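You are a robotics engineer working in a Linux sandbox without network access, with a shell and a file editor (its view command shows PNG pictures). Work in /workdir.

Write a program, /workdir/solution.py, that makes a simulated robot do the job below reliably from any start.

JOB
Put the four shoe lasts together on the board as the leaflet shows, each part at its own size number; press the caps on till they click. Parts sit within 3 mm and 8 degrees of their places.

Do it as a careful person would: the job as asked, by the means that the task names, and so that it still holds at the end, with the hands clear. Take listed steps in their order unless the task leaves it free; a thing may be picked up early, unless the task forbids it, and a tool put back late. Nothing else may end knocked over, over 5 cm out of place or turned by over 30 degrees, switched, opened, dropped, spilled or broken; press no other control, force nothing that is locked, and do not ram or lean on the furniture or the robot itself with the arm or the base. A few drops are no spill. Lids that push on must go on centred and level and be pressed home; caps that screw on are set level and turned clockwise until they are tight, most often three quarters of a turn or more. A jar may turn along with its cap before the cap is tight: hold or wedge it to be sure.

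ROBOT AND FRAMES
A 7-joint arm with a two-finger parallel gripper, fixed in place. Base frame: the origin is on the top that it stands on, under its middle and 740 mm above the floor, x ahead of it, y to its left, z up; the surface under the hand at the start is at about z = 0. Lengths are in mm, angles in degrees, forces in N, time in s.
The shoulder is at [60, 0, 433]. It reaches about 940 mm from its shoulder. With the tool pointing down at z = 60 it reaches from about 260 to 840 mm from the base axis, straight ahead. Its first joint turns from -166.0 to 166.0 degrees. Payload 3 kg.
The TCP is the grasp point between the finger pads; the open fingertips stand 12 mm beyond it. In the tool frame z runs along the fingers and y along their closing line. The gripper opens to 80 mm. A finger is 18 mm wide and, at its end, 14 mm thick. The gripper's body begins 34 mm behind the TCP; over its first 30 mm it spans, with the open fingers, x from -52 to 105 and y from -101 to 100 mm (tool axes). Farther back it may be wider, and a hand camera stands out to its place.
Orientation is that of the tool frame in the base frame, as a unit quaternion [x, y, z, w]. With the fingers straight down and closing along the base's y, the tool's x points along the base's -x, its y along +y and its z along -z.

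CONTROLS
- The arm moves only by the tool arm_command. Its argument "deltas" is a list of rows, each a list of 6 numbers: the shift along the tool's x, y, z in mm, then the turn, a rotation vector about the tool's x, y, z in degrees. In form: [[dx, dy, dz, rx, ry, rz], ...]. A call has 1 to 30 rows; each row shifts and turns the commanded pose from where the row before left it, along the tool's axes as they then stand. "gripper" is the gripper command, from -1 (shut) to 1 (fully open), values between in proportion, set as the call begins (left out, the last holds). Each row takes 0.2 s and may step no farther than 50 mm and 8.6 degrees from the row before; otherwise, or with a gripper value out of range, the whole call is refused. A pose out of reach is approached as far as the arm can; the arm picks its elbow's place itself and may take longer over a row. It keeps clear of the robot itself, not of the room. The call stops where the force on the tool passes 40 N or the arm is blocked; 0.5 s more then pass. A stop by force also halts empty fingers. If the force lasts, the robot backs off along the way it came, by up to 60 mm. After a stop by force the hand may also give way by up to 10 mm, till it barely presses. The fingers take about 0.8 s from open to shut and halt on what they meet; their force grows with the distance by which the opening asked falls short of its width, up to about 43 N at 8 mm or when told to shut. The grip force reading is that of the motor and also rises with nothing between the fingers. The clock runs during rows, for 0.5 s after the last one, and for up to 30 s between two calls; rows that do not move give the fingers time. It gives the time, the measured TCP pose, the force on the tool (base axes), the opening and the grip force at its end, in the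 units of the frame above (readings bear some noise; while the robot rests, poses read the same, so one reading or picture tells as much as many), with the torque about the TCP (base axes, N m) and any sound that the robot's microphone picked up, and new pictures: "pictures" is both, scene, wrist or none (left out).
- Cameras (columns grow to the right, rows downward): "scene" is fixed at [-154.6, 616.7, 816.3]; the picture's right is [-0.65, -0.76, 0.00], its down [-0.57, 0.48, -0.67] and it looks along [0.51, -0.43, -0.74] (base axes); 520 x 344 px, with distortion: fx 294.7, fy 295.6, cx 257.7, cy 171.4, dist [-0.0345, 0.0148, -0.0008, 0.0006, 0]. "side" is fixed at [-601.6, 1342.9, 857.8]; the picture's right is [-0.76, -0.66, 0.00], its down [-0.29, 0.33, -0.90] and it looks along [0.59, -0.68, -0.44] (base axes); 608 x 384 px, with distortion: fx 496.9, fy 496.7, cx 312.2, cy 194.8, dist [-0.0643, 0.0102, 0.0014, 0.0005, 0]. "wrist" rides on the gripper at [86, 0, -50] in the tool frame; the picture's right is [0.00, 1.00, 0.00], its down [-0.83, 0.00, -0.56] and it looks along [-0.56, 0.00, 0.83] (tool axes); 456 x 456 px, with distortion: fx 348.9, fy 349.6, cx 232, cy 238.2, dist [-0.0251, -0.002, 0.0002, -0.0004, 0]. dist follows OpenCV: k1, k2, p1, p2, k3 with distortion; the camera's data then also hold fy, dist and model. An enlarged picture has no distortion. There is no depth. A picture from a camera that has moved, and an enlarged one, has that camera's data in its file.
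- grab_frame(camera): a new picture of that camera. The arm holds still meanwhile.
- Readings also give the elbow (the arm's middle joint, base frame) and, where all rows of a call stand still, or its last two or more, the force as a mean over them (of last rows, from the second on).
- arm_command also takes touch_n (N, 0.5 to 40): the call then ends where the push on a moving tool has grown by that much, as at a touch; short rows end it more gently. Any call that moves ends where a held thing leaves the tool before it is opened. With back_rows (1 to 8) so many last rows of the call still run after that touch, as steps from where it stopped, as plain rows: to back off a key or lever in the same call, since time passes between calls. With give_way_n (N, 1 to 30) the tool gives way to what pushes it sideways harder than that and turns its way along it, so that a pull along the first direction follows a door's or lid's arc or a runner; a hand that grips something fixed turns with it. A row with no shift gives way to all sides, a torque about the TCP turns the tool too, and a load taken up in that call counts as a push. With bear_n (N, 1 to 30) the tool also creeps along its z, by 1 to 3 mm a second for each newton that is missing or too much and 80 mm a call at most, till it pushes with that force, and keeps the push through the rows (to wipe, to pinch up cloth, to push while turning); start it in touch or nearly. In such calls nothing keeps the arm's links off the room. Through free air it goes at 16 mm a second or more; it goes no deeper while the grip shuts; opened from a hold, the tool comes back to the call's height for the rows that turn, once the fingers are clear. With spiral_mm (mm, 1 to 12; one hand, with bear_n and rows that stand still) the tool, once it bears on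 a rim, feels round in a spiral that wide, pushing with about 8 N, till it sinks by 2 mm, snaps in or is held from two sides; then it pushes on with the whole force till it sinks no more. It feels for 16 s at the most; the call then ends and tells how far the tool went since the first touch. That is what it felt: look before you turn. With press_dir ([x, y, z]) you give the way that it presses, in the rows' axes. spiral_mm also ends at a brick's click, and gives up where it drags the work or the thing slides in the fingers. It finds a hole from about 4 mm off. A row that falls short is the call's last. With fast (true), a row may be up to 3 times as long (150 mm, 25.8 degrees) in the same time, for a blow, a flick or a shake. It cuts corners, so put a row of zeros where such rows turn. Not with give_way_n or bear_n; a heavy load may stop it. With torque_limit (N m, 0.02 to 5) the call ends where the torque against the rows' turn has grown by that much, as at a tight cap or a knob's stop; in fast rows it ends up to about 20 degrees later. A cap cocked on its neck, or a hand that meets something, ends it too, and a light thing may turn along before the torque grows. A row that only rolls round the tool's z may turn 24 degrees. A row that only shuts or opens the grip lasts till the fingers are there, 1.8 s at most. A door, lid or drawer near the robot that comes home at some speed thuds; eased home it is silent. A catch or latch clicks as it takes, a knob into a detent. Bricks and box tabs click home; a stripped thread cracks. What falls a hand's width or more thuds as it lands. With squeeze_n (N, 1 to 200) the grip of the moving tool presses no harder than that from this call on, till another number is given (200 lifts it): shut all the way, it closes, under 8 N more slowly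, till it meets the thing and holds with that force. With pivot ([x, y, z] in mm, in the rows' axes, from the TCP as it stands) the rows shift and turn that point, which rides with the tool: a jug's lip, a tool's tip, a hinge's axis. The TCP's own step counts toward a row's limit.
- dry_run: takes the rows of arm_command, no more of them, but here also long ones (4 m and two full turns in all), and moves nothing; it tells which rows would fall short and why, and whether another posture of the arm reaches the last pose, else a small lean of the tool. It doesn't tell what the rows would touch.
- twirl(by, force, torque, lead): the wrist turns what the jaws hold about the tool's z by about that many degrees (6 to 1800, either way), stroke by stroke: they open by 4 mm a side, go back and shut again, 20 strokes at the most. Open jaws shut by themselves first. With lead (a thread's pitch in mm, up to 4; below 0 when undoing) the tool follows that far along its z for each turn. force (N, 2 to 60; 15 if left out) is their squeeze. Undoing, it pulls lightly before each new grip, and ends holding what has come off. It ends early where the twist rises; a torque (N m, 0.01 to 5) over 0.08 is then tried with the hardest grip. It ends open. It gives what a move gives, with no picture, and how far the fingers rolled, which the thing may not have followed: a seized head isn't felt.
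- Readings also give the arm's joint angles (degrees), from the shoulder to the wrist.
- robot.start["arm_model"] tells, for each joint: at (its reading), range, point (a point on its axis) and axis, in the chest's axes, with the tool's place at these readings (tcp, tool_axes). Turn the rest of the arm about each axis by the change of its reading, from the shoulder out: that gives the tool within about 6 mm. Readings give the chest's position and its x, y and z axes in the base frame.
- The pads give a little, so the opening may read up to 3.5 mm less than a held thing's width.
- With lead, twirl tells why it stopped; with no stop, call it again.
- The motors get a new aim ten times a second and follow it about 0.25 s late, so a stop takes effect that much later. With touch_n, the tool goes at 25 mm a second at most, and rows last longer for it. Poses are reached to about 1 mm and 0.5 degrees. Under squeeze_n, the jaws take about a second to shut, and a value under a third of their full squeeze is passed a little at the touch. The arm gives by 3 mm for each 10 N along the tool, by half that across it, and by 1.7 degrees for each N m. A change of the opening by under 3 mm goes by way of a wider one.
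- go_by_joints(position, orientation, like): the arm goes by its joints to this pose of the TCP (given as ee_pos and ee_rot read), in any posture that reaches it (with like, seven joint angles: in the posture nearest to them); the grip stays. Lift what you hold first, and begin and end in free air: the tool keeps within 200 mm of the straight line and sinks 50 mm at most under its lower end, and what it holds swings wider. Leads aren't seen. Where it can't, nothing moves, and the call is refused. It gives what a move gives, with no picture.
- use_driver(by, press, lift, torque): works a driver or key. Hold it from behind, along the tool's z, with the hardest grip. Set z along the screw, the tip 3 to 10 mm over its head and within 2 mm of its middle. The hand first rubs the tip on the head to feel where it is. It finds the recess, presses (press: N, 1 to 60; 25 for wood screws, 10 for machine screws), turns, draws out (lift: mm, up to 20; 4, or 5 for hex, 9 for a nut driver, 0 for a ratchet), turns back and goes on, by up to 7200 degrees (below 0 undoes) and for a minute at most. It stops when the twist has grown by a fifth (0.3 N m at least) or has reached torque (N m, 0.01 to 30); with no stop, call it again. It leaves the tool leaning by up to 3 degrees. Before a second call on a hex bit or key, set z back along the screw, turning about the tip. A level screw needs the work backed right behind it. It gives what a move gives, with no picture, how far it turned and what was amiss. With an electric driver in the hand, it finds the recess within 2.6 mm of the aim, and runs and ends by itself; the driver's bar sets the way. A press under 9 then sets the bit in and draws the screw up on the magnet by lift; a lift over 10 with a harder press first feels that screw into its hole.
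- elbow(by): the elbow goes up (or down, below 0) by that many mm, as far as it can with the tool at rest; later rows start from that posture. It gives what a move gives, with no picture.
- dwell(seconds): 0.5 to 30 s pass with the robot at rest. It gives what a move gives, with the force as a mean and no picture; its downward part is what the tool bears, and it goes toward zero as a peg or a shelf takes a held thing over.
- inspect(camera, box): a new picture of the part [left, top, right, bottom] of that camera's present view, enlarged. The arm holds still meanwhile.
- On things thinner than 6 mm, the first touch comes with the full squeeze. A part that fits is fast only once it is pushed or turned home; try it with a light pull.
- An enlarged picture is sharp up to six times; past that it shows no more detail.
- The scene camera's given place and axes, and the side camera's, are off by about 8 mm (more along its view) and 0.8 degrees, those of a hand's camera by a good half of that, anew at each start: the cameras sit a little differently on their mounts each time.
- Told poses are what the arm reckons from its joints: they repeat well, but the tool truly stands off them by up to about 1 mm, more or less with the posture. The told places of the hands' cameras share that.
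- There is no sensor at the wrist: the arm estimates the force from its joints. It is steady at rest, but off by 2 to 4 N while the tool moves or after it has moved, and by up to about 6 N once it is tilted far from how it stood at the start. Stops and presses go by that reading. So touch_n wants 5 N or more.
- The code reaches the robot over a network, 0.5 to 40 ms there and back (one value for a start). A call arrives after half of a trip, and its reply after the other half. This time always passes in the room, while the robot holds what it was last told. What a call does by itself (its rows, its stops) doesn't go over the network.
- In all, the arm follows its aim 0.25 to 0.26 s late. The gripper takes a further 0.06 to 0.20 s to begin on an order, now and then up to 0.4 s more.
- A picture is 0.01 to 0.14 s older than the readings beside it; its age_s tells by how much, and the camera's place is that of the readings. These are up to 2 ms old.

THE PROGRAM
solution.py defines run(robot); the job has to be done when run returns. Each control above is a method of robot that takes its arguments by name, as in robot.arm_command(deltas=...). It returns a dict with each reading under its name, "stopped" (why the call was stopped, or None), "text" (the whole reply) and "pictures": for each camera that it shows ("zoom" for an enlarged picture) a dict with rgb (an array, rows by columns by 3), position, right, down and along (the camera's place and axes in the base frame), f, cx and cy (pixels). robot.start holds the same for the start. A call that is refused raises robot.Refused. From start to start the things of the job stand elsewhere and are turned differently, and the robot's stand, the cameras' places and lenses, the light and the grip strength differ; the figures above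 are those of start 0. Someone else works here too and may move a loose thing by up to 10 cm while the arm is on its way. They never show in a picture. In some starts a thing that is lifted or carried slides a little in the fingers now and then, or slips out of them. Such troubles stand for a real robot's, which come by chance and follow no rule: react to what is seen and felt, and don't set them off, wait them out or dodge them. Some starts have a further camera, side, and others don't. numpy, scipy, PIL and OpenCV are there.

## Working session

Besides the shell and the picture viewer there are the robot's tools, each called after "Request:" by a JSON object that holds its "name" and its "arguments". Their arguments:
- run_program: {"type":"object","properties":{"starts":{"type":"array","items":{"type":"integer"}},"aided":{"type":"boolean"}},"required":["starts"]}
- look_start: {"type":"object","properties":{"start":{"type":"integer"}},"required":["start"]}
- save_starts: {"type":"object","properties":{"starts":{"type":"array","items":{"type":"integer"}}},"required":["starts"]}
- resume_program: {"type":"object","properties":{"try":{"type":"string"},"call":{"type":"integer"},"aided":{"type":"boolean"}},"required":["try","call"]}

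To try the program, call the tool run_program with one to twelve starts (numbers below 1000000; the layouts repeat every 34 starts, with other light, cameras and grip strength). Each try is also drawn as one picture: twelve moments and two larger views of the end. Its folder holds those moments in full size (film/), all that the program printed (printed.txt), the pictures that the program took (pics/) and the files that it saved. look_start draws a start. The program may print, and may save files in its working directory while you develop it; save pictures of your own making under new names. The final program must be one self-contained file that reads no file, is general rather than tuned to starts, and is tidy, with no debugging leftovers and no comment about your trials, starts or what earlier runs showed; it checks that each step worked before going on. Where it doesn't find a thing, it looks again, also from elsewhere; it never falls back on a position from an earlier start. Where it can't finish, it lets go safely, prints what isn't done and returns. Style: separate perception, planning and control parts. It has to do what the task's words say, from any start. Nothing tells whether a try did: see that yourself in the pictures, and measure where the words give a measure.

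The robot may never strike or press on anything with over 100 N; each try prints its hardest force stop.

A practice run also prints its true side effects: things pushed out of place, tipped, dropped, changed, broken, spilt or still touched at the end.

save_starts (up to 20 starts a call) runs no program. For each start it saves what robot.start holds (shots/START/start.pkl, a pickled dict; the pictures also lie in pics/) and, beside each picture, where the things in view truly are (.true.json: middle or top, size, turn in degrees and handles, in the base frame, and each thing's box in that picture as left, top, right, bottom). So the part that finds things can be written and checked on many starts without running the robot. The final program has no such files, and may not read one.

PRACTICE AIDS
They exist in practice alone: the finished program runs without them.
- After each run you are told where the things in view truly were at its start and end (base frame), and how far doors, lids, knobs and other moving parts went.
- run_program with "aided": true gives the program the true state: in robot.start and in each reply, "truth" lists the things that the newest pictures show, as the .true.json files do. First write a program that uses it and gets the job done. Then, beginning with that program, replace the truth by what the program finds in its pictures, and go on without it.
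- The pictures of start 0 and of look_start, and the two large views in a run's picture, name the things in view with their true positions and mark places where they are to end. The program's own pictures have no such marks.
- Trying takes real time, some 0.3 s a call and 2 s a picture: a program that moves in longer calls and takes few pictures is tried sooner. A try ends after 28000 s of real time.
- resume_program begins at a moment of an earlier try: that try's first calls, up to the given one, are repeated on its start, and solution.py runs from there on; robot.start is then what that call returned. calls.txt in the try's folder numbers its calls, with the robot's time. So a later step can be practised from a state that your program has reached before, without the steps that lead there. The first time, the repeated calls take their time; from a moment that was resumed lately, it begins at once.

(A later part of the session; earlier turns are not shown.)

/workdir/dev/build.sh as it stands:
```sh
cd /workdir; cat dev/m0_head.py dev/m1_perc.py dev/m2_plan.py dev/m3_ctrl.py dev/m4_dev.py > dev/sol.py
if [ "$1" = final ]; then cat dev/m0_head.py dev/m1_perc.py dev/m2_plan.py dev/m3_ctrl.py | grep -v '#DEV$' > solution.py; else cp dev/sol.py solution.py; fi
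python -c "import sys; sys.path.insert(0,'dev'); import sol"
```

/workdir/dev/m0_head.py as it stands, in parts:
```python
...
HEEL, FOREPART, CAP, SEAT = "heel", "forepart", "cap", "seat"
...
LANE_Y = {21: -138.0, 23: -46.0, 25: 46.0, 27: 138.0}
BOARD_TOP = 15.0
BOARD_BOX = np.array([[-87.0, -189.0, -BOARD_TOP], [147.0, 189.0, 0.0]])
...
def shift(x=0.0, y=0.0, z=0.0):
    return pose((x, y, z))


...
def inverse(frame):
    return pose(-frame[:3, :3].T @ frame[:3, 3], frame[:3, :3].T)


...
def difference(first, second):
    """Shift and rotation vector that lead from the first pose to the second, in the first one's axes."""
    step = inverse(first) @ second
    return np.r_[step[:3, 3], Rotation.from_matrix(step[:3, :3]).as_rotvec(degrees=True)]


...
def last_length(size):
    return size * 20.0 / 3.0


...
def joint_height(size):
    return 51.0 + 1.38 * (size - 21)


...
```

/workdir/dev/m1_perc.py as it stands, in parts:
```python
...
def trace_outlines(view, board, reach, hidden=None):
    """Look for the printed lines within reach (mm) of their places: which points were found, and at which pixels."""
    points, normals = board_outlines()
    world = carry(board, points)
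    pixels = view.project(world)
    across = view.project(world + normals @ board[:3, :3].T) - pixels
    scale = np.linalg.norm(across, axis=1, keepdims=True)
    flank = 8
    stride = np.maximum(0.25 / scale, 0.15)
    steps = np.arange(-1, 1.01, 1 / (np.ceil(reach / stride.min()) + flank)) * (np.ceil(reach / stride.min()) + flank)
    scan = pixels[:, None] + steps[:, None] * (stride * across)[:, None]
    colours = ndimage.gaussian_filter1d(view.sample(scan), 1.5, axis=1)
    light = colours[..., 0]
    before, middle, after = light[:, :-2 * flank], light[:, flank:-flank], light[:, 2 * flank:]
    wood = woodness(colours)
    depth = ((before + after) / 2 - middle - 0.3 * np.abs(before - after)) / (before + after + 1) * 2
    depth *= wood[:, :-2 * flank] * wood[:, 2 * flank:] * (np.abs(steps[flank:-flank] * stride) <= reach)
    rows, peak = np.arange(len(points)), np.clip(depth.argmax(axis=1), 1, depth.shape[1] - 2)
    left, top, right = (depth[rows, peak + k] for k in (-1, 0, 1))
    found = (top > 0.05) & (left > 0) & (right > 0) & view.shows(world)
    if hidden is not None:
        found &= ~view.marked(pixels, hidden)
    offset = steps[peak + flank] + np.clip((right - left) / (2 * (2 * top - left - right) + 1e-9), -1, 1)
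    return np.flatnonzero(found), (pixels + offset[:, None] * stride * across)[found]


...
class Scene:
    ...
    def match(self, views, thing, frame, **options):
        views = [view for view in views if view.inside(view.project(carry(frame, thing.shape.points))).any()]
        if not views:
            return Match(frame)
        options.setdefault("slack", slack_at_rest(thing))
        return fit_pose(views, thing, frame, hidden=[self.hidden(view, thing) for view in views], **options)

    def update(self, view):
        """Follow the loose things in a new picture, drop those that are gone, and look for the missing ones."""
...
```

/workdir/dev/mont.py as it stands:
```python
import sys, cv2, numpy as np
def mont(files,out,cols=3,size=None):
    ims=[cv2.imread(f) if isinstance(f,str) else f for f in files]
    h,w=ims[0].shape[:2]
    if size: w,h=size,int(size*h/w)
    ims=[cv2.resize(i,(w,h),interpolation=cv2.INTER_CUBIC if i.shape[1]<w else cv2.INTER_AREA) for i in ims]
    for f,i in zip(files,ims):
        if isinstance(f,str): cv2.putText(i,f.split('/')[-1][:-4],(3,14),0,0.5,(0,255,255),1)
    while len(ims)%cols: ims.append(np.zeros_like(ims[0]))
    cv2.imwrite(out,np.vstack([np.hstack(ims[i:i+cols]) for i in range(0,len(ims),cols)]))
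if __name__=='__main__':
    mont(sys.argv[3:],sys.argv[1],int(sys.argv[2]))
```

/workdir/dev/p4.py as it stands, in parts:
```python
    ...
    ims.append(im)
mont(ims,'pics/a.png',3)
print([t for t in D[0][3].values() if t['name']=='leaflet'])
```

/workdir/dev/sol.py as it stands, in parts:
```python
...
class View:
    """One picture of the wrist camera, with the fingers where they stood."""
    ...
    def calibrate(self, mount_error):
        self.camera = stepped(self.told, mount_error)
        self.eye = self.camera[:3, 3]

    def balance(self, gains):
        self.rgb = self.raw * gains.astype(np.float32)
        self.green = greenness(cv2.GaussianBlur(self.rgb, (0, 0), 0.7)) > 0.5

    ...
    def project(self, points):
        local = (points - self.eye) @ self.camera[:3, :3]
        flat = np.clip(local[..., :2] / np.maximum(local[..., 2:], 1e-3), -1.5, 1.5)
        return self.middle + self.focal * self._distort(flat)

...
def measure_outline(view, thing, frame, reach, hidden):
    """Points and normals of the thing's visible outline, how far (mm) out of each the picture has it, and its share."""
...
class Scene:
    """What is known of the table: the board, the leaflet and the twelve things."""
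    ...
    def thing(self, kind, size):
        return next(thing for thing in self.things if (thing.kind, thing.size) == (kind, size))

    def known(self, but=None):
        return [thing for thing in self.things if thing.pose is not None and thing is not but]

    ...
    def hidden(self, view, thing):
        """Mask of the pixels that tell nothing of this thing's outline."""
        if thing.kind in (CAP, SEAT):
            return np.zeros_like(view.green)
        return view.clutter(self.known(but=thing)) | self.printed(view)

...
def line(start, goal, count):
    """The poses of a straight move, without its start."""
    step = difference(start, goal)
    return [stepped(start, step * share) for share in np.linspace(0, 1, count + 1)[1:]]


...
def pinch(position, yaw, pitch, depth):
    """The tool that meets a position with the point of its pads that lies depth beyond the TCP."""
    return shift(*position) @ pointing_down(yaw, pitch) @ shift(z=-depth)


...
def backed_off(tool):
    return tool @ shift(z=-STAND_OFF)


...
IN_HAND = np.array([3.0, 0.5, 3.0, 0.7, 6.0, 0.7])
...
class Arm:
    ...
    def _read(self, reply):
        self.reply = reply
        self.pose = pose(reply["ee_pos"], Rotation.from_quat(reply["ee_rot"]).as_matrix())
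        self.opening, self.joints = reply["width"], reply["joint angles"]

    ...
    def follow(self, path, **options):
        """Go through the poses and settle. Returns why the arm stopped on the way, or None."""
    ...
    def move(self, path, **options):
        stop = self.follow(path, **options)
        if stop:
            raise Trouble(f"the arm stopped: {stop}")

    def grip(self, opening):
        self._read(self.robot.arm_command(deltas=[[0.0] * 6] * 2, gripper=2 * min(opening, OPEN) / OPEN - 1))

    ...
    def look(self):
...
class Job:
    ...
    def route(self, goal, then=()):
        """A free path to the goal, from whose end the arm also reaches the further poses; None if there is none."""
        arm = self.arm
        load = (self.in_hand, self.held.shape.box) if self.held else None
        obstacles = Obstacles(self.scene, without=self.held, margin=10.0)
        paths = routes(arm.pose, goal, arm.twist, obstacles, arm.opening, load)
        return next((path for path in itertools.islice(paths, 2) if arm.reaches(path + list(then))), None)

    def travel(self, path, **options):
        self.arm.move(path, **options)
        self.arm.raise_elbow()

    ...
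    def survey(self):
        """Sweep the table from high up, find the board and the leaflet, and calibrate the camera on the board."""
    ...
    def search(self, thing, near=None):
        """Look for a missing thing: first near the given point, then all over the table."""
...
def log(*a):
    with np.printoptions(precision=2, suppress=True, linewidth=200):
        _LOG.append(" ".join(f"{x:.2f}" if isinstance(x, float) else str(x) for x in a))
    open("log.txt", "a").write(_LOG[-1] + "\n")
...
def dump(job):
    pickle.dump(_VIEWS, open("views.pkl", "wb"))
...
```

```bash
cd /workdir && grep -v '^  \[view' runs/010_start6/log.txt | cut -c1-260
```

```text
mount [ 1.5  -0.23 -5.66  0.07  0.21  0.4 ] 2892 10 [359.35 -70.31] 179.92
missing []
take heel 21 [ 159.34 -333.02   -0.  ] cost 0.00 twist 64.24
 hover [-1.76  0.65 -0.    0.    0.    0.21] [-50.3, 14.9, -12.1, 160.1, 27.7, 6.4, -84.7]
 at grasp [-0.44 -0.26 -0.    0.    0.    0.57] 0.88 0.73 [-0.97 -0.26  0.16  0.22 -0.19  0.36]
 width 35.00 36.70
 in hand [-0.4   0.07 -0.1  -0.07 -0.21  0.04] 0.95 0.59 35.00
 board [-0.69 -0.11  0.    0.    0.   -0.02] [9.7, 27.7, 8.9, 159.3, 30.2, -7.8, -12.5]
STOP time: 64.3 | ee_pos: [387.6, 67.7, 49.7] | ee_rot: [0.004, 1.0, -0.002, 0.004] | contact_force: [1.0, -1.2, -1.3] | wrist_torque: [0.26, 0.22, 0.16] | width: 35.0 | gripper_force: 41.7 | joint angles: [7.4, 34.7, 10.4, 156.6, 29.0, -12.8, -12.1] | elbow: 
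 in hand [ 0.16 -0.01  0.11  0.01 -0.6   0.03] 0.89 0.66 35.00
 seated [-0.32  0.63 -0.93  0.07 -0.48 -0.21] [1.0, -1.2, -1.3]
 confirm heel 21 [ 0.5   0.37 -0.   -0.    0.   -0.22] 0.81 0.81
take heel 23 [263.59 166.86  -0.  ] cost 0.00 twist -43.87
 hover [-0.78  0.12 -0.   -0.    0.    0.09] [41.8, 10.0, 4.5, 171.3, 39.3, -1.7, 16.1]
 at grasp [-0.52 -0.13 -0.   -0.    0.   -0.04] 0.91 0.72 [ 0.41  0.09 -0.05  0.04 -0.11  0.11]
 width 36.70 38.67
 in hand [ 0.09  0.06  0.02 -0.04  0.28  0.07] 0.99 0.47 36.70
 board [-1.06 -0.23  0.    0.    0.    0.02] [-5.2, 27.0, 9.4, 159.6, 36.4, -7.6, -32.7]
 in hand [-0.19 -0.01 -0.2  -0.    0.59  0.02] 0.88 0.57 36.70
 seated [-0.4   0.32 -0.95 -0.16  0.73  0.3 ] [2.5, -0.4, -0.1]
 confirm heel 23 [ 0.68  0.29 -0.   -0.    0.    0.03] 0.81 0.82
take heel 25 [  52.25 -463.87   -0.  ] cost 0.00 twist 44.37
 hover [-1.69  0.17 -0.    0.   -0.    0.63] [-59.1, 26.8, -24.5, 137.1, 32.2, 21.1, -67.8]
 at grasp [-0.62 -0.09 -0.    0.    0.    0.13] 0.95 0.71 [-0.24 -0.36  0.11 -0.17 -0.1   0.44]
 width 38.60 40.60
 in hand [ 0.22  0.13 -0.14  0.05  0.38  0.11] 0.99 0.46 38.60
 board [-0.57 -0.08  0.    0.    0.    0.03] [-17.9, 26.8, 4.1, 157.9, 23.3, -4.9, -37.7]
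 in hand [-0.32  0.03 -0.39  0.02  0.69  0.04] 0.91 0.54 38.60
 seated [-0.69  0.45 -1.03  0.01  0.84 -0.03] [1.5, -0.8, -1.1]
 confirm heel 25 [ 0.25  0.14 -0.    0.   -0.    0.22] 0.86 0.92
take heel 27 [242.57 360.6    0.  ] cost 0.00 twist -8.46
 hover [-0.49 -0.08 -0.   -0.   -0.   -0.29] [61.0, 19.4, 0.9, 147.0, -2.4, 13.8, 10.5]
 at grasp [-0.6  -0.06 -0.   -0.    0.   -0.48] 0.89 0.73 [-0.43 -0.4   0.58  0.11  0.17  0.  ]
 width 39.80 42.51
 in hand [-0.12 -0.13  0.05 -0.09  0.59 -0.06] 0.99 0.47 39.80
 board [-1.13  0.19  0.    0.    0.    0.  ] [-24.5, 28.0, -1.3, 150.7, 29.0, 1.5, -54.4]
 in hand [-0.45 -0.01 -0.67  0.01  0.91 -0.01] 0.96 0.52 39.80
 seated [-1.33  0.37 -1.36 -0.01  0.94 -0.12] [0.3, 1.4, 1.7]
 confirm heel 27 [-0.02  0.35 -0.    0.    0.    0.09] 0.91 0.87
take forepart 21 [490.32 159.53  -0.  ] cost 0.00 twist 140.56
 hover [ 2.04 -0.11  0.   -0.   -0.   -0.51] [3.4, 21.8, 14.1, 144.5, -20.1, 15.0, -125.7]
 at grasp [ 0.31  0.49  0.   -0.   -0.   -0.65] 0.88 0.93 [ 0.26  1.1   0.17 -0.18  0.31  0.1 ]
 width 37.80 38.87
STOP time: 143.4 | ee_pos: [478.2, 164.7, 95.2] | ee_rot: [0.987, -0.16, 0.002, 0.0] | contact_force: [0.6, -0.4, 1.6] | wrist_torque: [-0.02, 0.29, -0.17] | width: 0.0 | gripper_force: 33.0 | joint angles: [7.1, 29.7, 9.1, 141.7, -27.7, 9.9, -119.2] | elbow: 
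TROUBLE forepart 21: the arm stopped: stopped in row 4: the held thing left the tool; the commanded pose is now the measured one
take forepart 21 [504.6  166.25  -0.  ] cost 0.00 twist 149.08
 hover [ 0.62 -0.56  0.   -0.   -0.   -0.53] [-4.2, 24.2, 20.6, 141.1, -27.9, 17.9, -128.6]
 at grasp [ 1.51  0.3   0.    0.   -0.   -0.54] 0.83 0.93 [-0.04 -0.2   0.06  0.02  0.11 -0.02]
 width 38.10 38.87
 in hand [-1.64 -0.38  2.6  -0.14  2.62  0.09] 0.71 0.74 37.20
 heel [ 0.61  0.36 -0.   -0.    0.    0.26] 0.84 1.00 [16.0, 22.5, -18.2, 157.3, -99.9, -7.0, -80.9]
 over [ 0.77 -0.03 -0.4   0.06 -0.02 -0.01]
STOP time: 179.3 | ee_pos: [349.8, 67.1, 104.9] | ee_rot: [1.0, -0.002, -0.023, 0.002] | contact_force: [0.5, -0.5, 1.2] | wrist_torque: [-0.05, 0.19, -0.02] | width: 37.2 | gripper_force: 37.8 | joint angles: [40.0, 33.6, -39.0, 147.2, -111.2, -22.0, -62.0] |
 in hand [-0.06 -0.22  0.13 -0.08  0.    0.06] 0.72 0.82 37.20
 entry [-0.17  0.39 52.84 -0.04 -0.03  0.04] [0.5, -0.5, 1.2]
STOP time: 180.4 | ee_pos: [349.6, 67.2, 104.7] | ee_rot: [1.0, -0.002, -0.023, 0.002] | contact_force: [-0.6, 1.6, 1.2] | wrist_torque: [-0.16, 0.09, -0.07] | width: 37.2 | gripper_force: 38.7 | joint angles: [39.9, 33.5, -38.9, 147.2, -111.2, -21.8, -62.1] |
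 seated [-0.47 -0.55 52.33  0.01 -0.01 -0.01] [-0.6, 1.6, 1.2]
 confirm forepart 21 [ 9.34  4.02 -0.    0.    0.   -0.84] 0.91 0.77
TROUBLE forepart 21: it does not sit at its place
TROUBLE forepart 23: no grasp reaches it
TROUBLE forepart 23: no grasp reaches it
TROUBLE forepart 25: no grasp reaches it
TROUBLE forepart 25: no grasp reaches it
take forepart 27 [ 362.02 -343.77   -0.  ] cost 1.50 twist -11.79
 hover [ 0.79  0.88  0.   -0.    0.   -0.31] [-24.6, 28.8, -34.5, 138.6, -95.9, -14.1, 105.5]
 at grasp [0. 0. 0. 0. 0. 0.] 0.00 0.68 [-0.34 -0.33  0.24 -0.05  0.08 -0.07]
TROUBLE forepart 27: it is not between the fingers
take forepart 27 [ 363.17 -344.03    0.  ] cost 0.00 twist -12.09
TROUBLE forepart 27: it is no longer where it was
take cap 21 [348.15 484.56  -0.  ] cost 0.00 twist 0.74
 hover [-0.75 -0.14 -0.    0.   -0.    0.  ] [45.3, 36.7, 12.3, 120.7, -17.6, 24.3, 11.5]
 at grasp [ 0.37  0.66 -0.   -0.    0.    0.  ] 0.97 1.00 [ 0.38 -0.73 -0.02  0.11  0.02  0.16]
 width 19.00 20.00
 in hand [ 0.29  0.52 -0.31 -1.97  1.13  0.  ] 0.99 0.48 19.00
 seat [ 0.45  1.52 -0.   -0.    0.   -0.  ] 0.91 1.00
 pressed [ 0.17  1.52 -2.91  0.52 -0.3  -0.05] time: 237.0 | ee_pos: [393.4, 68.0, 81.8] | ee_rot: [0.001, 1.0, 0.0, 0.025] | contact_force: [-4.0, -2.0, 28.1] | wrist_torque: [0.06, 0.28, 0.09] | width: 19.0 | gripper_force: 42.5 | joint angles: [13.8, 27.3, 
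 in hand [ 0.38  0.66  0.71 -1.18  0.68  0.  ] 0.99 0.43 19.00
 confirm cap 21 [-0.74 -0.98 -0.    0.    0.    0.  ] 0.93 1.00
take cap 23 [ 194.78 -437.01   -0.  ] cost 0.00 twist 2.86
 hover [-0.06 -0.32 -0.   -0.   -0.   -0.  ] [-56.4, 26.7, -11.8, 141.8, 24.6, 13.0, -21.3]
 at grasp [ 0.47 -0.89 -0.    0.    0.    0.  ] 0.94 1.00 [-0.22 -0.61 -0.8  -0.04  0.03  0.2 ]
 width 19.00 20.00
 in hand [-0.05  0.14 -0.99  1.46  0.54  0.  ] 0.99 0.46 19.00
 seat [ 0.43 -0.37 -0.    0.    0.   -0.  ] 0.93 1.00
 pressed [ 1.09 -2.24 -3.21 -0.66  0.01 -0.09] time: 259.8 | ee_pos: [397.1, -23.8, 85.9] | ee_rot: [0.001, 1.0, -0.002, 0.019] | contact_force: [-1.2, -0.3, 27.1] | wrist_torque: [0.04, 0.3, 0.1] | width: 19.0 | gripper_force: 41.9 | joint angles: [-5.1, 26.0
 in hand [ 0.28 -0.69  0.72  1.42  0.51  0.  ] 0.99 0.45 19.00
 confirm cap 23 [-0.16  1.03 -0.   -0.   -0.    0.  ] 0.91 1.00
take cap 25 [ 571.24 -482.49   -0.  ] cost 1.50 twist 73.45
 hover [ 0.77  1.17 -0.   -0.    0.    0.  ] [-60.2, 52.3, 14.5, 91.4, 6.0, 35.3, -86.2]
 at grasp [ 1.23  0.5  -0.    0.   -0.   -0.  ] 0.96 1.00 [-0.54 -1.36 -0.21  0.33 -0.27 -0.11]
 width 19.00 20.00
 in hand [ 0.13  0.07  0.29 -0.05  0.08 -0.  ] 0.54 0.50 19.00
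 seat [ 1.04  1.18 -0.   -0.    0.    0.  ] 0.86 1.00
 pressed [ 0.9   0.42 -2.99  0.08 -0.43  0.04] time: 282.0 | ee_pos: [399.5, -115.8, 89.8] | ee_rot: [-0.002, 0.991, -0.001, 0.135] | contact_force: [0.0, 3.3, 26.8] | wrist_torque: [0.08, 0.27, -0.05] | width: 19.3 | gripper_force: 42.6 | joint angles: [-43.3
 in hand [ 0.68  0.4   1.87 -0.53  0.91 -0.  ] 0.46 0.45 19.30
 confirm cap 25 [-1.16 -0.79 -0.   -0.    0.   -0.  ] 0.92 1.00
take cap 27 [450.29 278.7    0.  ] cost 0.00 twist 4.47
 hover [-0.14  0.15 -0.   -0.   -0.   -0.  ] [34.3, 27.5, 0.9, 138.6, -2.7, 13.7, -2.3]
 at grasp [ 1.03  0.98 -0.   -0.    0.   -0.  ] 0.70 1.00 [-0.12  0.27  0.07  0.09 -0.19 -0.07]
 width 18.80 20.00
 in hand [-0.81 -0.63 -0.04  1.69 -2.01  0.  ] 0.43 0.46 18.80
TROUBLE cap 27: it has shifted in the fingers
take cap 27 [ 314.19 -187.96   15.  ] cost 0.00 twist 56.48
 hover [ 1.68 -0.48 -0.   -0.   -0.   -0.  ] [-35.0, 13.2, 0.1, 167.7, 5.3, -0.6, -60.3]
 at grasp [ 1.4   0.38 -0.   -0.    0.    0.  ] 0.70 1.00 [-0.28  0.09 -0.08  0.27 -0.22 -0.09]
 width 19.30 20.00
 in hand [-0.65 -0.25 -0.52  0.15 -0.4   0.  ] 0.36 0.50 19.30
TROUBLE cap 27: it has shifted in the fingers
```

View /workdir/runs/010_start6/film.png

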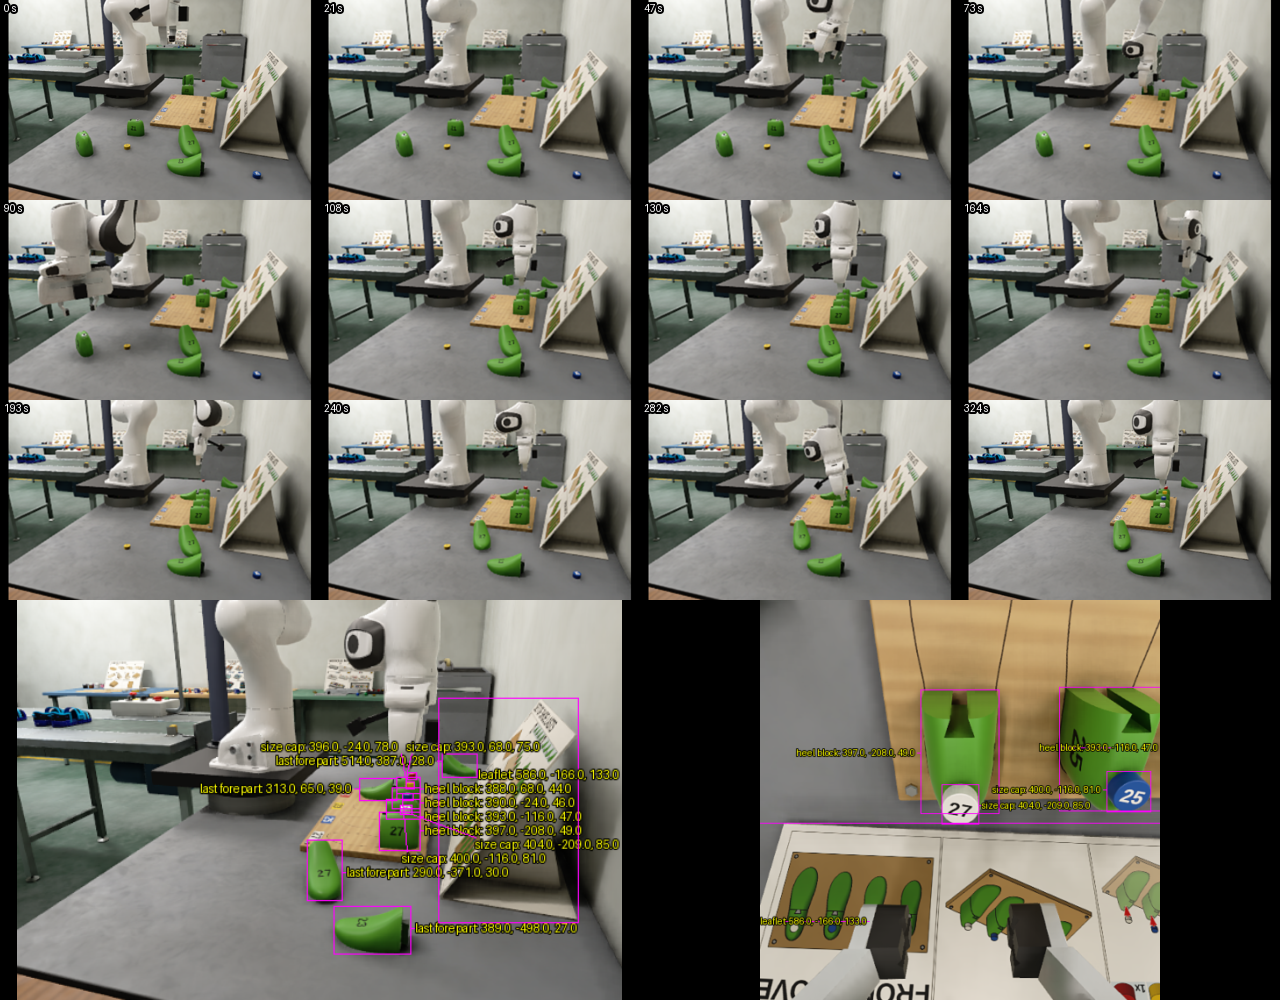

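```bash
cd /workdir && grep -h -E '^STOP| pressed' runs/010_start6/log.txt | sed -e 's/| ee_rot[^|]*//' -e 's/| elbow[^|]*| chest[^|]*| chest[^|]*//' -e 's/| wrist_torque[^|]*//' | cut -c1-520 | sed -n '1p;3,5p'; echo; grep -v '^  \[view' runs/010_start11/log.txt | sed -n '/take forepart 21/,/take cap 21/p' | sed -e 's/^STOP.*contact_force: \([^|]*\).*chest axes[^|]*/STOP \1/' | cut -c1-170
```

```text
STOP time: 64.3 | ee_pos: [387.6, 67.7, 49.7] | contact_force: [1.0, -1.2, -1.3] | width: 35.0 | gripper_force: 41.7 | joint angles: [7.4, 34.7, 10.4, 156.6, 29.0, -12.8, -12.1] | elbow: [303.2, 46.1, 646.9] | joints allow a turn about the tool's z of: [190.0, -300.0] | chest position: [0.0, -0.1, 432.8] | chest axes: [[1.0, 0.0, 0.0], [0.0, 1.0, 0.0], [0.0, 0.0, 1.0]] | stopped in row 2: the force on the tool changed by as much as was asked; the commanded pose now lies on the row's line, as far along as the tool g
STOP time: 179.3 | ee_pos: [349.8, 67.1, 104.9] | contact_force: [0.5, -0.5, 1.2] | width: 37.2 | gripper_force: 37.8 | joint angles: [40.0, 33.6, -39.0, 147.2, -111.2, -22.0, -62.0] | elbow: [267.9, 107.0, 660.9] | joints allow a turn about the tool's z of: [190.0, -200.0] | chest position: [0.0, -0.1, 432.8] | chest axes: [[1.0, 0.0, 0.0], [0.0, 1.0, 0.0], [0.0, 0.0, 1.0]] | stopped in row 1: the force on the tool changed by as much as was asked; the commanded pose now lies on the row's line, as far along as the 
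STOP time: 180.4 | ee_pos: [349.6, 67.2, 104.7] | contact_force: [-0.6, 1.6, 1.2] | width: 37.2 | gripper_force: 38.7 | joint angles: [39.9, 33.5, -38.9, 147.2, -111.2, -21.8, -62.1] | elbow: [267.9, 107.0, 660.9] | joints allow a turn about the tool's z of: [190.0, -200.0] | chest position: [0.0, -0.1, 432.8] | chest axes: [[1.0, 0.0, 0.0], [0.0, 1.0, 0.0], [0.0, 0.0, 1.0]] | stopped in row 1: the force on the tool changed by as much as was asked; the commanded pose now lies on the row's line, as far along as the 
 pressed [ 0.17  1.52 -2.91  0.52 -0.3  -0.05] time: 237.0 | ee_pos: [393.4, 68.0, 81.8] | contact_force: [-4.0, -2.0, 28.1] | width: 19.0 | gripper_force: 42.5 | joint angles: [13.8, 27.3, -2.6, 161.3, -3.3, -11.3, 14.9] | elbow: [273.1, 48.0, 676.0] | joints allow a turn about the tool's z of: [190.0, -300.0] | chest position: [-0.1, -0.1, 432.8] | chest axes: [[1.0, 0.0, 0.0003], [0.0, 1.0, 0.0001], [-0.0003, -0.0001, 1.0]] | heard: snap

take forepart 21 [518.4   77.62  -0.  ] cost 0.00 twist 155.78
 hover [ 0.45  0.92  0.   -0.   -0.   -1.39] [-11.7, 22.6, 17.3, 143.5, -25.3, 16.2, -137.1]
 at grasp [ 0.05  0.05  0.   -0.    0.   -0.19] 0.91 0.91 [-0.5  -0.42 -0.17 -0.04 -0.24 -0.26]
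 width 37.70 38.87
 in hand [-2.47  0.39  1.4   0.02  2.28 -0.28] 0.91 0.83 37.70
 heel [-1.11  0.48 -0.    0.    0.   -0.29] 0.82 0.65 [-14.2, 21.0, 1.9, 158.0, -23.7, 1.1, -123.0]
 over [ 0.5  -0.27  0.14 -0.22  0.18  0.19]
STOP [-1.0, -0.1, 1.6] | stopped in row 2: the force on the tool changed by as much as was asked; the commanded pose now lies on the row's line, as far along as the tool 
 in hand [ 2.32  0.18  1.62  0.11 -1.29  0.05] 0.73 0.83 37.70
 entry [ 2.03 -0.11 50.55  0.49 -1.47  0.24] [-1.0, -0.1, 1.6]
STOP [-1.1, -0.7, 2.3] | stopped in row 1: the force on the tool changed by as much as was asked; the commanded pose now lies on the row's line, as far along as the tool 
 seated [ 1.36 -0.58 50.53  0.58 -1.56  0.22] [-1.1, -0.7, 2.3]
 confirm forepart 21 [14.46 12.   -0.    0.   -0.   -5.11] 0.90 0.84
TROUBLE forepart 21: it does not sit at its place
take forepart 21 [442.74 -65.05  15.  ] cost 0.00 twist 142.90
TROUBLE forepart 21: it is no longer where it was
take forepart 23 [   8.47 -296.53   -0.  ] cost 0.00 twist 221.34
 hover [-0.3   0.43  0.    0.   -0.    0.01] [-115.7, 8.9, 3.5, 170.3, -40.0, 1.1, -192.2]
 at grasp [ 0.51  0.35  0.    0.    0.   -0.66] 0.89 0.91 [-0.03  0.38 -0.49 -0.14 -0.14  0.1 ]
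 width 40.60 41.16
 in hand [ 1.41  0.2   1.85 -0.04 -1.44 -0.14] 0.48 0.68 40.10
 heel [-0.03  0.36 -0.    0.    0.   -1.28] 0.81 0.61 [-20.1, 17.9, -7.2, 165.9, -29.6, -4.4, -132.6]
 over [ 0.25 -0.59 -0.15 -0.31 -0.15  0.27]
STOP [0.5, -1.3, -0.8] | stopped in row 1: the force on the tool changed by as much as was asked; the commanded pose now lies on the row's line, as far along as the tool 
 in hand [ 0.35  0.21  0.37  0.02  0.17 -0.09] 0.49 0.66 40.10
 entry [ 0.17  0.94 54.17  0.24  0.19 -0.33] [0.5, -1.3, -0.8]
STOP [-0.7, 0.0, 2.3] | stopped in row 1: the force on the tool changed by as much as was asked; the commanded pose now lies on the row's line, as far along as the tool g
 seated [-0.75  0.69 53.98  0.16  0.06 -0.35] [-0.7, 0.0, 2.3]
 confirm forepart 23 [ 7.94 11.27  0.    0.    0.    0.21] 0.49 0.74
TROUBLE forepart 23: it does not sit at its place
take forepart 23 [ 377.26 -129.22   15.  ] cost 0.00 twist 155.16
 hover [ 8.16  9.87 -0.    0.    0.    1.12] [-43.9, 7.8, 16.9, 165.8, -21.8, 7.1, -139.3]
 at grasp [-0.56  0.29 -0.    0.    0.   -0.34] 0.92 0.60 [-0.37 -0.01  0.74  0.16 -0.25 -0.14]
 width 40.10 41.16
 in hand [ 1.16  0.48 -0.28  0.16 -1.67 -0.07] 0.55 0.81 39.40
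 heel [-1.94  0.37 -0.   -0.    0.    1.5 ] 0.82 0.57 [-22.1, 18.5, -8.1, 164.1, -43.6, -3.7, -119.9]
 over [ 0.41  0.64  0.01  0.16 -0.09  0.06]
STOP [-0.9, -1.3, -1.7] | stopped in row 2: the force on the tool changed by as much as was asked; the commanded pose now lies on the row's line, as far along as the tool
 in hand [-0.58  0.05  1.07 -0.01  0.91 -0.06] 0.64 0.85 39.40
 entry [ 0.51 -0.53 55.13  0.16  0.83  0.04] [-0.9, -1.3, -1.7]
STOP [-1.3, -1.0, -1.6] | stopped in row 1: the force on the tool changed by as much as was asked; the commanded pose now lies on the row's line, as far along as the tool
 seated [-1.02 -0.63 54.46  0.11  0.84  0.  ] [-1.3, -1.0, -1.6]
 confirm forepart 23 [ 11.28   7.88   0.     0.     0.   -10.02] 0.93 0.83
TROUBLE forepart 23: it does not sit at its place
take forepart 25 [635.76 -62.5    0.  ] cost 1.50 twist -46.96
 hover [-0.09  0.36  0.    0.    0.    0.12] [23.9, 35.0, -24.9, 127.9, 6.9, 11.3, 51.1]
 at grasp [ 0.18 -0.05  0.   -0.    0.    0.14] 0.98 0.68 [ 1.19 -0.17  0.02 -0.07  0.37  0.06]
 width 43.00 43.43
 in hand [-4.72  0.31 -0.15 -0.08  1.61 -0.22] 0.74 0.70 42.70
 heel [-0.72  0.3  -0.   -0.    0.   -0.27] 0.74 0.49 [-87.9, 20.1, 38.9, 161.0, -38.5, 22.8, -146.5]
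 over [ 0.07 -0.04 -0.62 -0.27 -0.19 -0.03]
STOP [-0.3, -1.0, -0.4] | stopped in row 2: the force on the tool changed by as much as was asked; the commanded pose now lies on the row's line, as far along as the tool
 in hand [-0.76  0.09  0.34 -0.06  0.82 -0.06] 0.72 0.61 42.70
 entry [-0.05 -0.38 52.07  0.12  0.81 -0.07] [-0.3, -1.0, -0.4]
STOP [0.1, -0.2, -0.9] | stopped in row 1: the force on the tool changed by as much as was asked; the commanded pose now lies on the row's line, as far along as the tool 
 seated [-0.67 -1.1  51.42  0.12  0.75 -0.07] [0.1, -0.2, -0.9]
 confirm forepart 25 [14.71 -3.64  0.   -0.    0.    2.53] 0.89 0.76
TROUBLE forepart 25: it does not sit at its place
take forepart 25 [ 312.59 -194.59   15.  ] cost 0.00 twist 172.49
TROUBLE forepart 25: it is no longer where it was
take forepart 27 [ 121.56 -527.56   -0.  ] cost 0.00 twist -33.36
 hover [ 0.63  0.76  0.    0.    0.   -0.46] [-70.0, 29.4, -12.4, 127.4, 15.2, 24.5, 22.6]
 at grasp [ 0.28 -0.14  0.    0.    0.   -0.07] 0.95 0.77 [-0.23 -0.6  -0.18  0.01 -0.16 -0.09]
 width 45.10 45.68
STOP [-0.6, -0.2, -1.5] | stopped in row 7: the held thing left the tool; the commanded pose is now the measured one
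TROUBLE forepart 27: the arm stopped: stopped in row 7: the held thing left the tool; the commanded pose is now the measured one
TROUBLE forepart 27: no grasp reaches it
take cap 21 [402.04 204.24  -0.  ] cost 0.00 twist -0.84
```

```bash
cd /workdir && cat > dev/dbg.py <<'E'
import sys,time,pickle; sys.path.insert(0,'dev')
import sol
from sol import *
from mont import mont
sol.log=lambda *a:None
np.set_printoptions(suppress=True,linewidth=200,precision=2)
_c={}
def load(run,k):
    if run not in _c: _c[run]=pickle.load(open(f'runs/{run}/views.pkl','rb'))
    d=_c[run][k]; v=View(d['pic'],d['opening']); last=_c[run][-1]
    v.calibrate(last['mount']); v.balance(last['gains']); st=d['state']; sc=held=None
    if st:
        sc=Scene(st['board'],st['leaflet'])
        for t,(a,b,p,pl) in zip(sc.things,st['things']): t.pose,t.placed=p,pl
        if st['held']: held=sc.thing(*st['held']); held.pose=v.tool@st['in_hand']
    return v,sc,held
def draw(v,items,scale=1.5,gain=1.3,reach=2):
    im=cv2.resize((v.rgb*gain).clip(0,255).astype(np.uint8)[...,::-1],None,fx=scale,fy=scale,interpolation=cv2.INTER_CUBIC)
    for th,T,hid in items:
        P,N,g,_=measure_outline(v,th,T,reach,np.zeros_like(v.green) if hid is None else hid)
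        for p,n,e in zip(P,N,g):
            a=(v.project(p)+.5)*scale-.5
            if np.isfinite(e):
                b=(v.project(p+n*e*5)+.5)*scale-.5; cv2.line(im,tuple(np.round(a).astype(int)),tuple(np.round(b).astype(int)),(0,0,255) if e>0 else (255,200,0),1)
            else: cv2.circle(im,tuple(np.round(a).astype(int)),1,(255,0,255),-1)
    return im
def show(run,ks,out='pics/a.png',cols=3,scale=1.1,gain=1.3,model=True):
    ims=[]
    for k in ks:
        v,sc,held=load(run,k); im=draw(v,[(t,t.pose,sc.hidden(v,t)) for t in sc.known()] if sc and model else [],scale,gain)
        cv2.putText(im,str(k),(4,16),0,.6,(0,255,255),1); ims.append(im)
    mont(ims,out,cols)
if __name__=='__main__': show(sys.argv[1],list(map(int,sys.argv[2:])))
E
grep -A12 'take forepart 21' runs/010_start11/log.txt | grep view | head -8; python dev/dbg.py 010_start11 30 31 32 33 34 35
```

```text
  [view 30 t=153.5]
  [view 31 t=158.0]
  [view 32 t=163.5]
  [view 33 t=164.4]
  [view 34 t=166.5]
  [view 36 t=174.1]
  [view 37 t=179.9]
  [view 38 t=184.4]
```

View /workdir/pics/a.png

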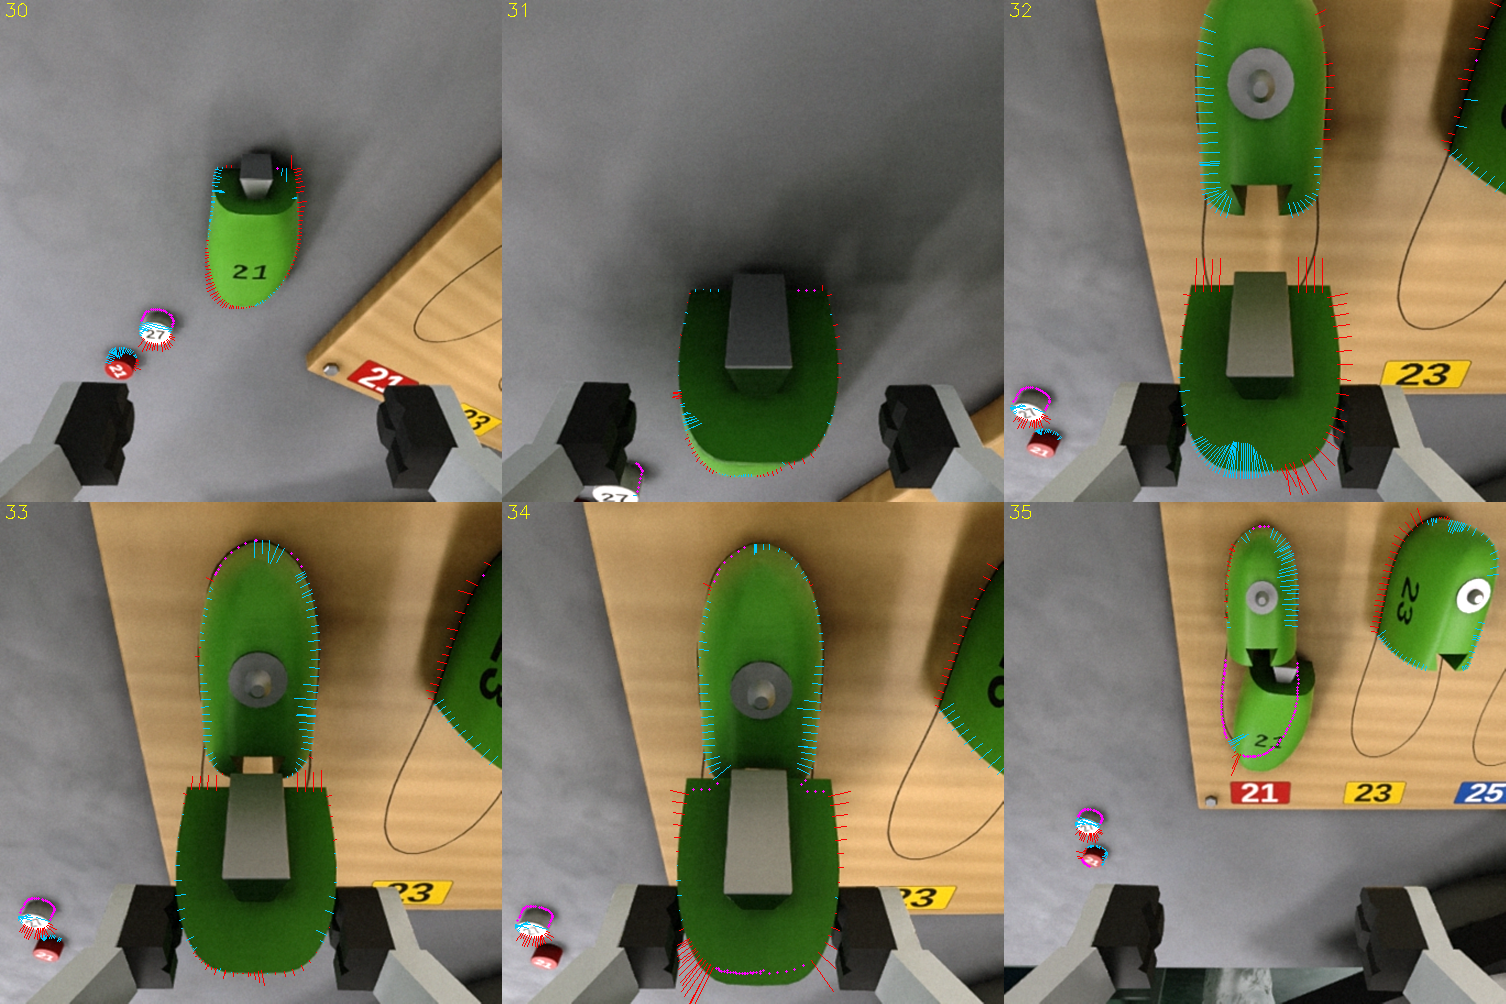

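```bash
cd /workdir && sed -i 's/^BOARD_TOP = 15.0/BOARD_TOP = 14.0/' dev/m0_head.py && sed -i 's|    scale = np.linalg.norm(across, axis=1, keepdims=True)|    scale = np.linalg.norm(across, axis=1, keepdims=True) + 1e-6|' dev/m1_perc.py && sh dev/build.sh && cat > dev/ex7.py <<'E'

def run(robot):
    job = Job(robot); arm = job.arm
    try:
        job.survey(); scene = job.scene
        for size in (21, 27):
            th = scene.thing(FOREPART, size); L = last_length(size); H = joint_height(size)
            for fx, fz, sq in ((.15,.25,200),(.15,.33,200),(.19,.33,200),(.11,.25,200),(.19,.17,200),(.23,.17,200),(.15,.25,15),(.19,.33,15),(.08,.55,15)):
                if size == 27 and (fx, fz) == (.11, .25): fz = .29
                g = pinch((fx*L, 0, fz*H), 0, 0, 12.0)
                p = job.route(backed_off(th.pose @ g))
                if not p: log('no route', size); break
                job.travel(p, gripper=0.9); scene.update(arm.look())
                if th.pose is None: log('lost'); job.search(th, th.last_seen); continue
                tool = th.pose @ g
                arm.move([backed_off(tool), tool @ shift(z=-50)]); arm.follow([tool], touch_n=12)
                v = arm.look(); th.pose = scene.match([v], th, th.pose).pose
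                arm._read(robot.arm_command(deltas=[[0.]*6]*7, gripper=-1, squeeze_n=sq))
                w0 = arm.opening; ih = inverse(arm.pose) @ th.pose; base = arm.pose
                out = []
                for k in range(3):
                    if k == 1: arm.follow([shift(z=25) @ base])
                    if k == 2: arm._read(robot.dwell(seconds=12))
                    v = arm.look()
                    m = scene.match([v], th, v.tool @ ih, slack=IN_HAND*[1,4,1,2,1,3], axes=v.tool[:3,:3], reaches=(5,2.5,1.5,1.5))
                    out.append((difference(v.tool @ ih, m.pose)[[0,2,4]], round(float(m.support),2), arm.opening)); ih = inverse(v.tool) @ m.pose
                log('RES', size, fx, fz, sq, w0, arm.reply['gripper_force'], *[x for o in out for x in o])
                arm.follow([base], touch_n=10); arm.grip(75); arm.follow([backed_off(arm.pose)])
    finally:
        dump(job)
E
cat dev/sol.py dev/ex7.py > solution.py
```

```text
(no output)
```

Request:
{"name": "run_program", "arguments": {"starts": [11,17]}}

```text
start 11: the program ran to its end; ended at 525 s after 302 calls; force stops 0; side effects: none; picture: runs/011_start11/film.png
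truly, at the start (base frame, mm): heel block middle [34.0, -434.0, 30.0], turned 95.0 degrees; last forepart middle [483.0, 88.0, 25.0], turned -105.0 degrees; heel block middle [699.0, 4.0, 32.0], turned -135.0 degrees; last forepart middle [-11.0, -261.0, 27.0], turned -150.0 degrees; heel block middle [-122.0, -339.0, 33.0], turned 145.0 degrees; last forepart middle [662.0, -99.0, 28.0], turned 37.0 degrees; heel block middle [401.0, 331.0, 35.0], turned 174.0 degrees; last forepart middle [98.0, -572.0, 30.0], turned -28.0 degrees; size cap middle [403.0, 204.0, 6.0], turned -177.0 degrees; size cap middle [220.0, -521.0, 6.0], turned 141.0 degrees; size cap middle [159.0, -454.0, 6.0], turned -47.0 degrees; size cap middle [431.0, 165.0, 6.0], turned -111.0 degrees; leaflet middle [472.0, -333.0, 133.0], turned -138.0 degrees
truly, at the end (base frame, mm): heel block middle [34.0, -434.0, 30.0], turned 95.0 degrees; last forepart middle [491.0, 78.0, 25.0], turned -102.0 degrees; heel block middle [699.0, 4.0, 32.0], turned -135.0 degrees; last forepart middle [-11.0, -261.0, 27.0], turned -150.0 degrees; heel block middle [-122.0, -339.0, 33.0], turned 145.0 degrees; last forepart middle [662.0, -99.0, 28.0], turned 37.0 degrees; heel block middle [401.0, 331.0, 35.0], turned 174.0 degrees; last forepart middle [105.0, -576.0, 30.0], turned -27.0 degrees; size cap middle [403.0, 204.0, 6.0], turned -177.0 degrees; size cap middle [220.0, -521.0, 6.0], turned 141.0 degrees; size cap middle [159.0, -454.0, 6.0], turned -47.0 degrees; size cap middle [431.0, 165.0, 6.0], turned -111.0 degrees; leaflet middle [472.0, -333.0, 133.0], turned -138.0 degrees

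start 17: the program ran to its end; ended at 535 s after 298 calls; force stops 0; side effects: none; picture: runs/011_start17/film.png
truly, at the start (base frame, mm): heel block middle [138.0, -425.0, 30.0], turned 80.0 degrees; last forepart middle [410.0, 182.0, 25.0], turned -50.0 degrees; heel block middle [199.0, 224.0, 32.0], turned 143.0 degrees; last forepart middle [416.0, -465.0, 27.0], turned -164.0 degrees; heel block middle [518.0, -397.0, 33.0], turned 145.0 degrees; last forepart middle [411.0, 315.0, 28.0], turned -166.0 degrees; heel block middle [228.0, 351.0, 35.0], turned -12.0 degrees; last forepart middle [305.0, -361.0, 30.0], turned 168.0 degrees; size cap middle [169.0, 151.0, 6.0], turned -140.0 degrees; size cap middle [317.0, -599.0, 6.0], turned -32.0 degrees; size cap middle [197.0, -364.0, 6.0], turned 94.0 degrees; size cap middle [284.0, 233.0, 6.0], turned -103.0 degrees; leaflet middle [573.0, -101.0, 133.0], turned -93.0 degrees
truly, at the end (base frame, mm): heel block middle [138.0, -425.0, 30.0], turned 80.0 degrees; last forepart middle [419.0, 174.0, 25.0], turned -49.0 degrees; heel block middle [199.0, 224.0, 32.0], turned 143.0 degrees; last forepart middle [416.0, -465.0, 27.0], turned -164.0 degrees; heel block middle [518.0, -397.0, 33.0], turned 145.0 degrees; last forepart middle [411.0, 315.0, 28.0], turned -166.0 degrees; heel block middle [228.0, 351.0, 35.0], turned -12.0 degrees; last forepart middle [305.0, -370.0, 30.0], turned 168.0 degrees; size cap middle [169.0, 151.0, 6.0], turned -140.0 degrees; size cap middle [317.0, -599.0, 6.0], turned -32.0 degrees; size cap middle [197.0, -364.0, 6.0], turned 94.0 degrees; size cap middle [284.0, 233.0, 6.0], turned -103.0 degrees; leaflet middle [573.0,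 -101.0, 133.0], turned -93.0 degrees
```

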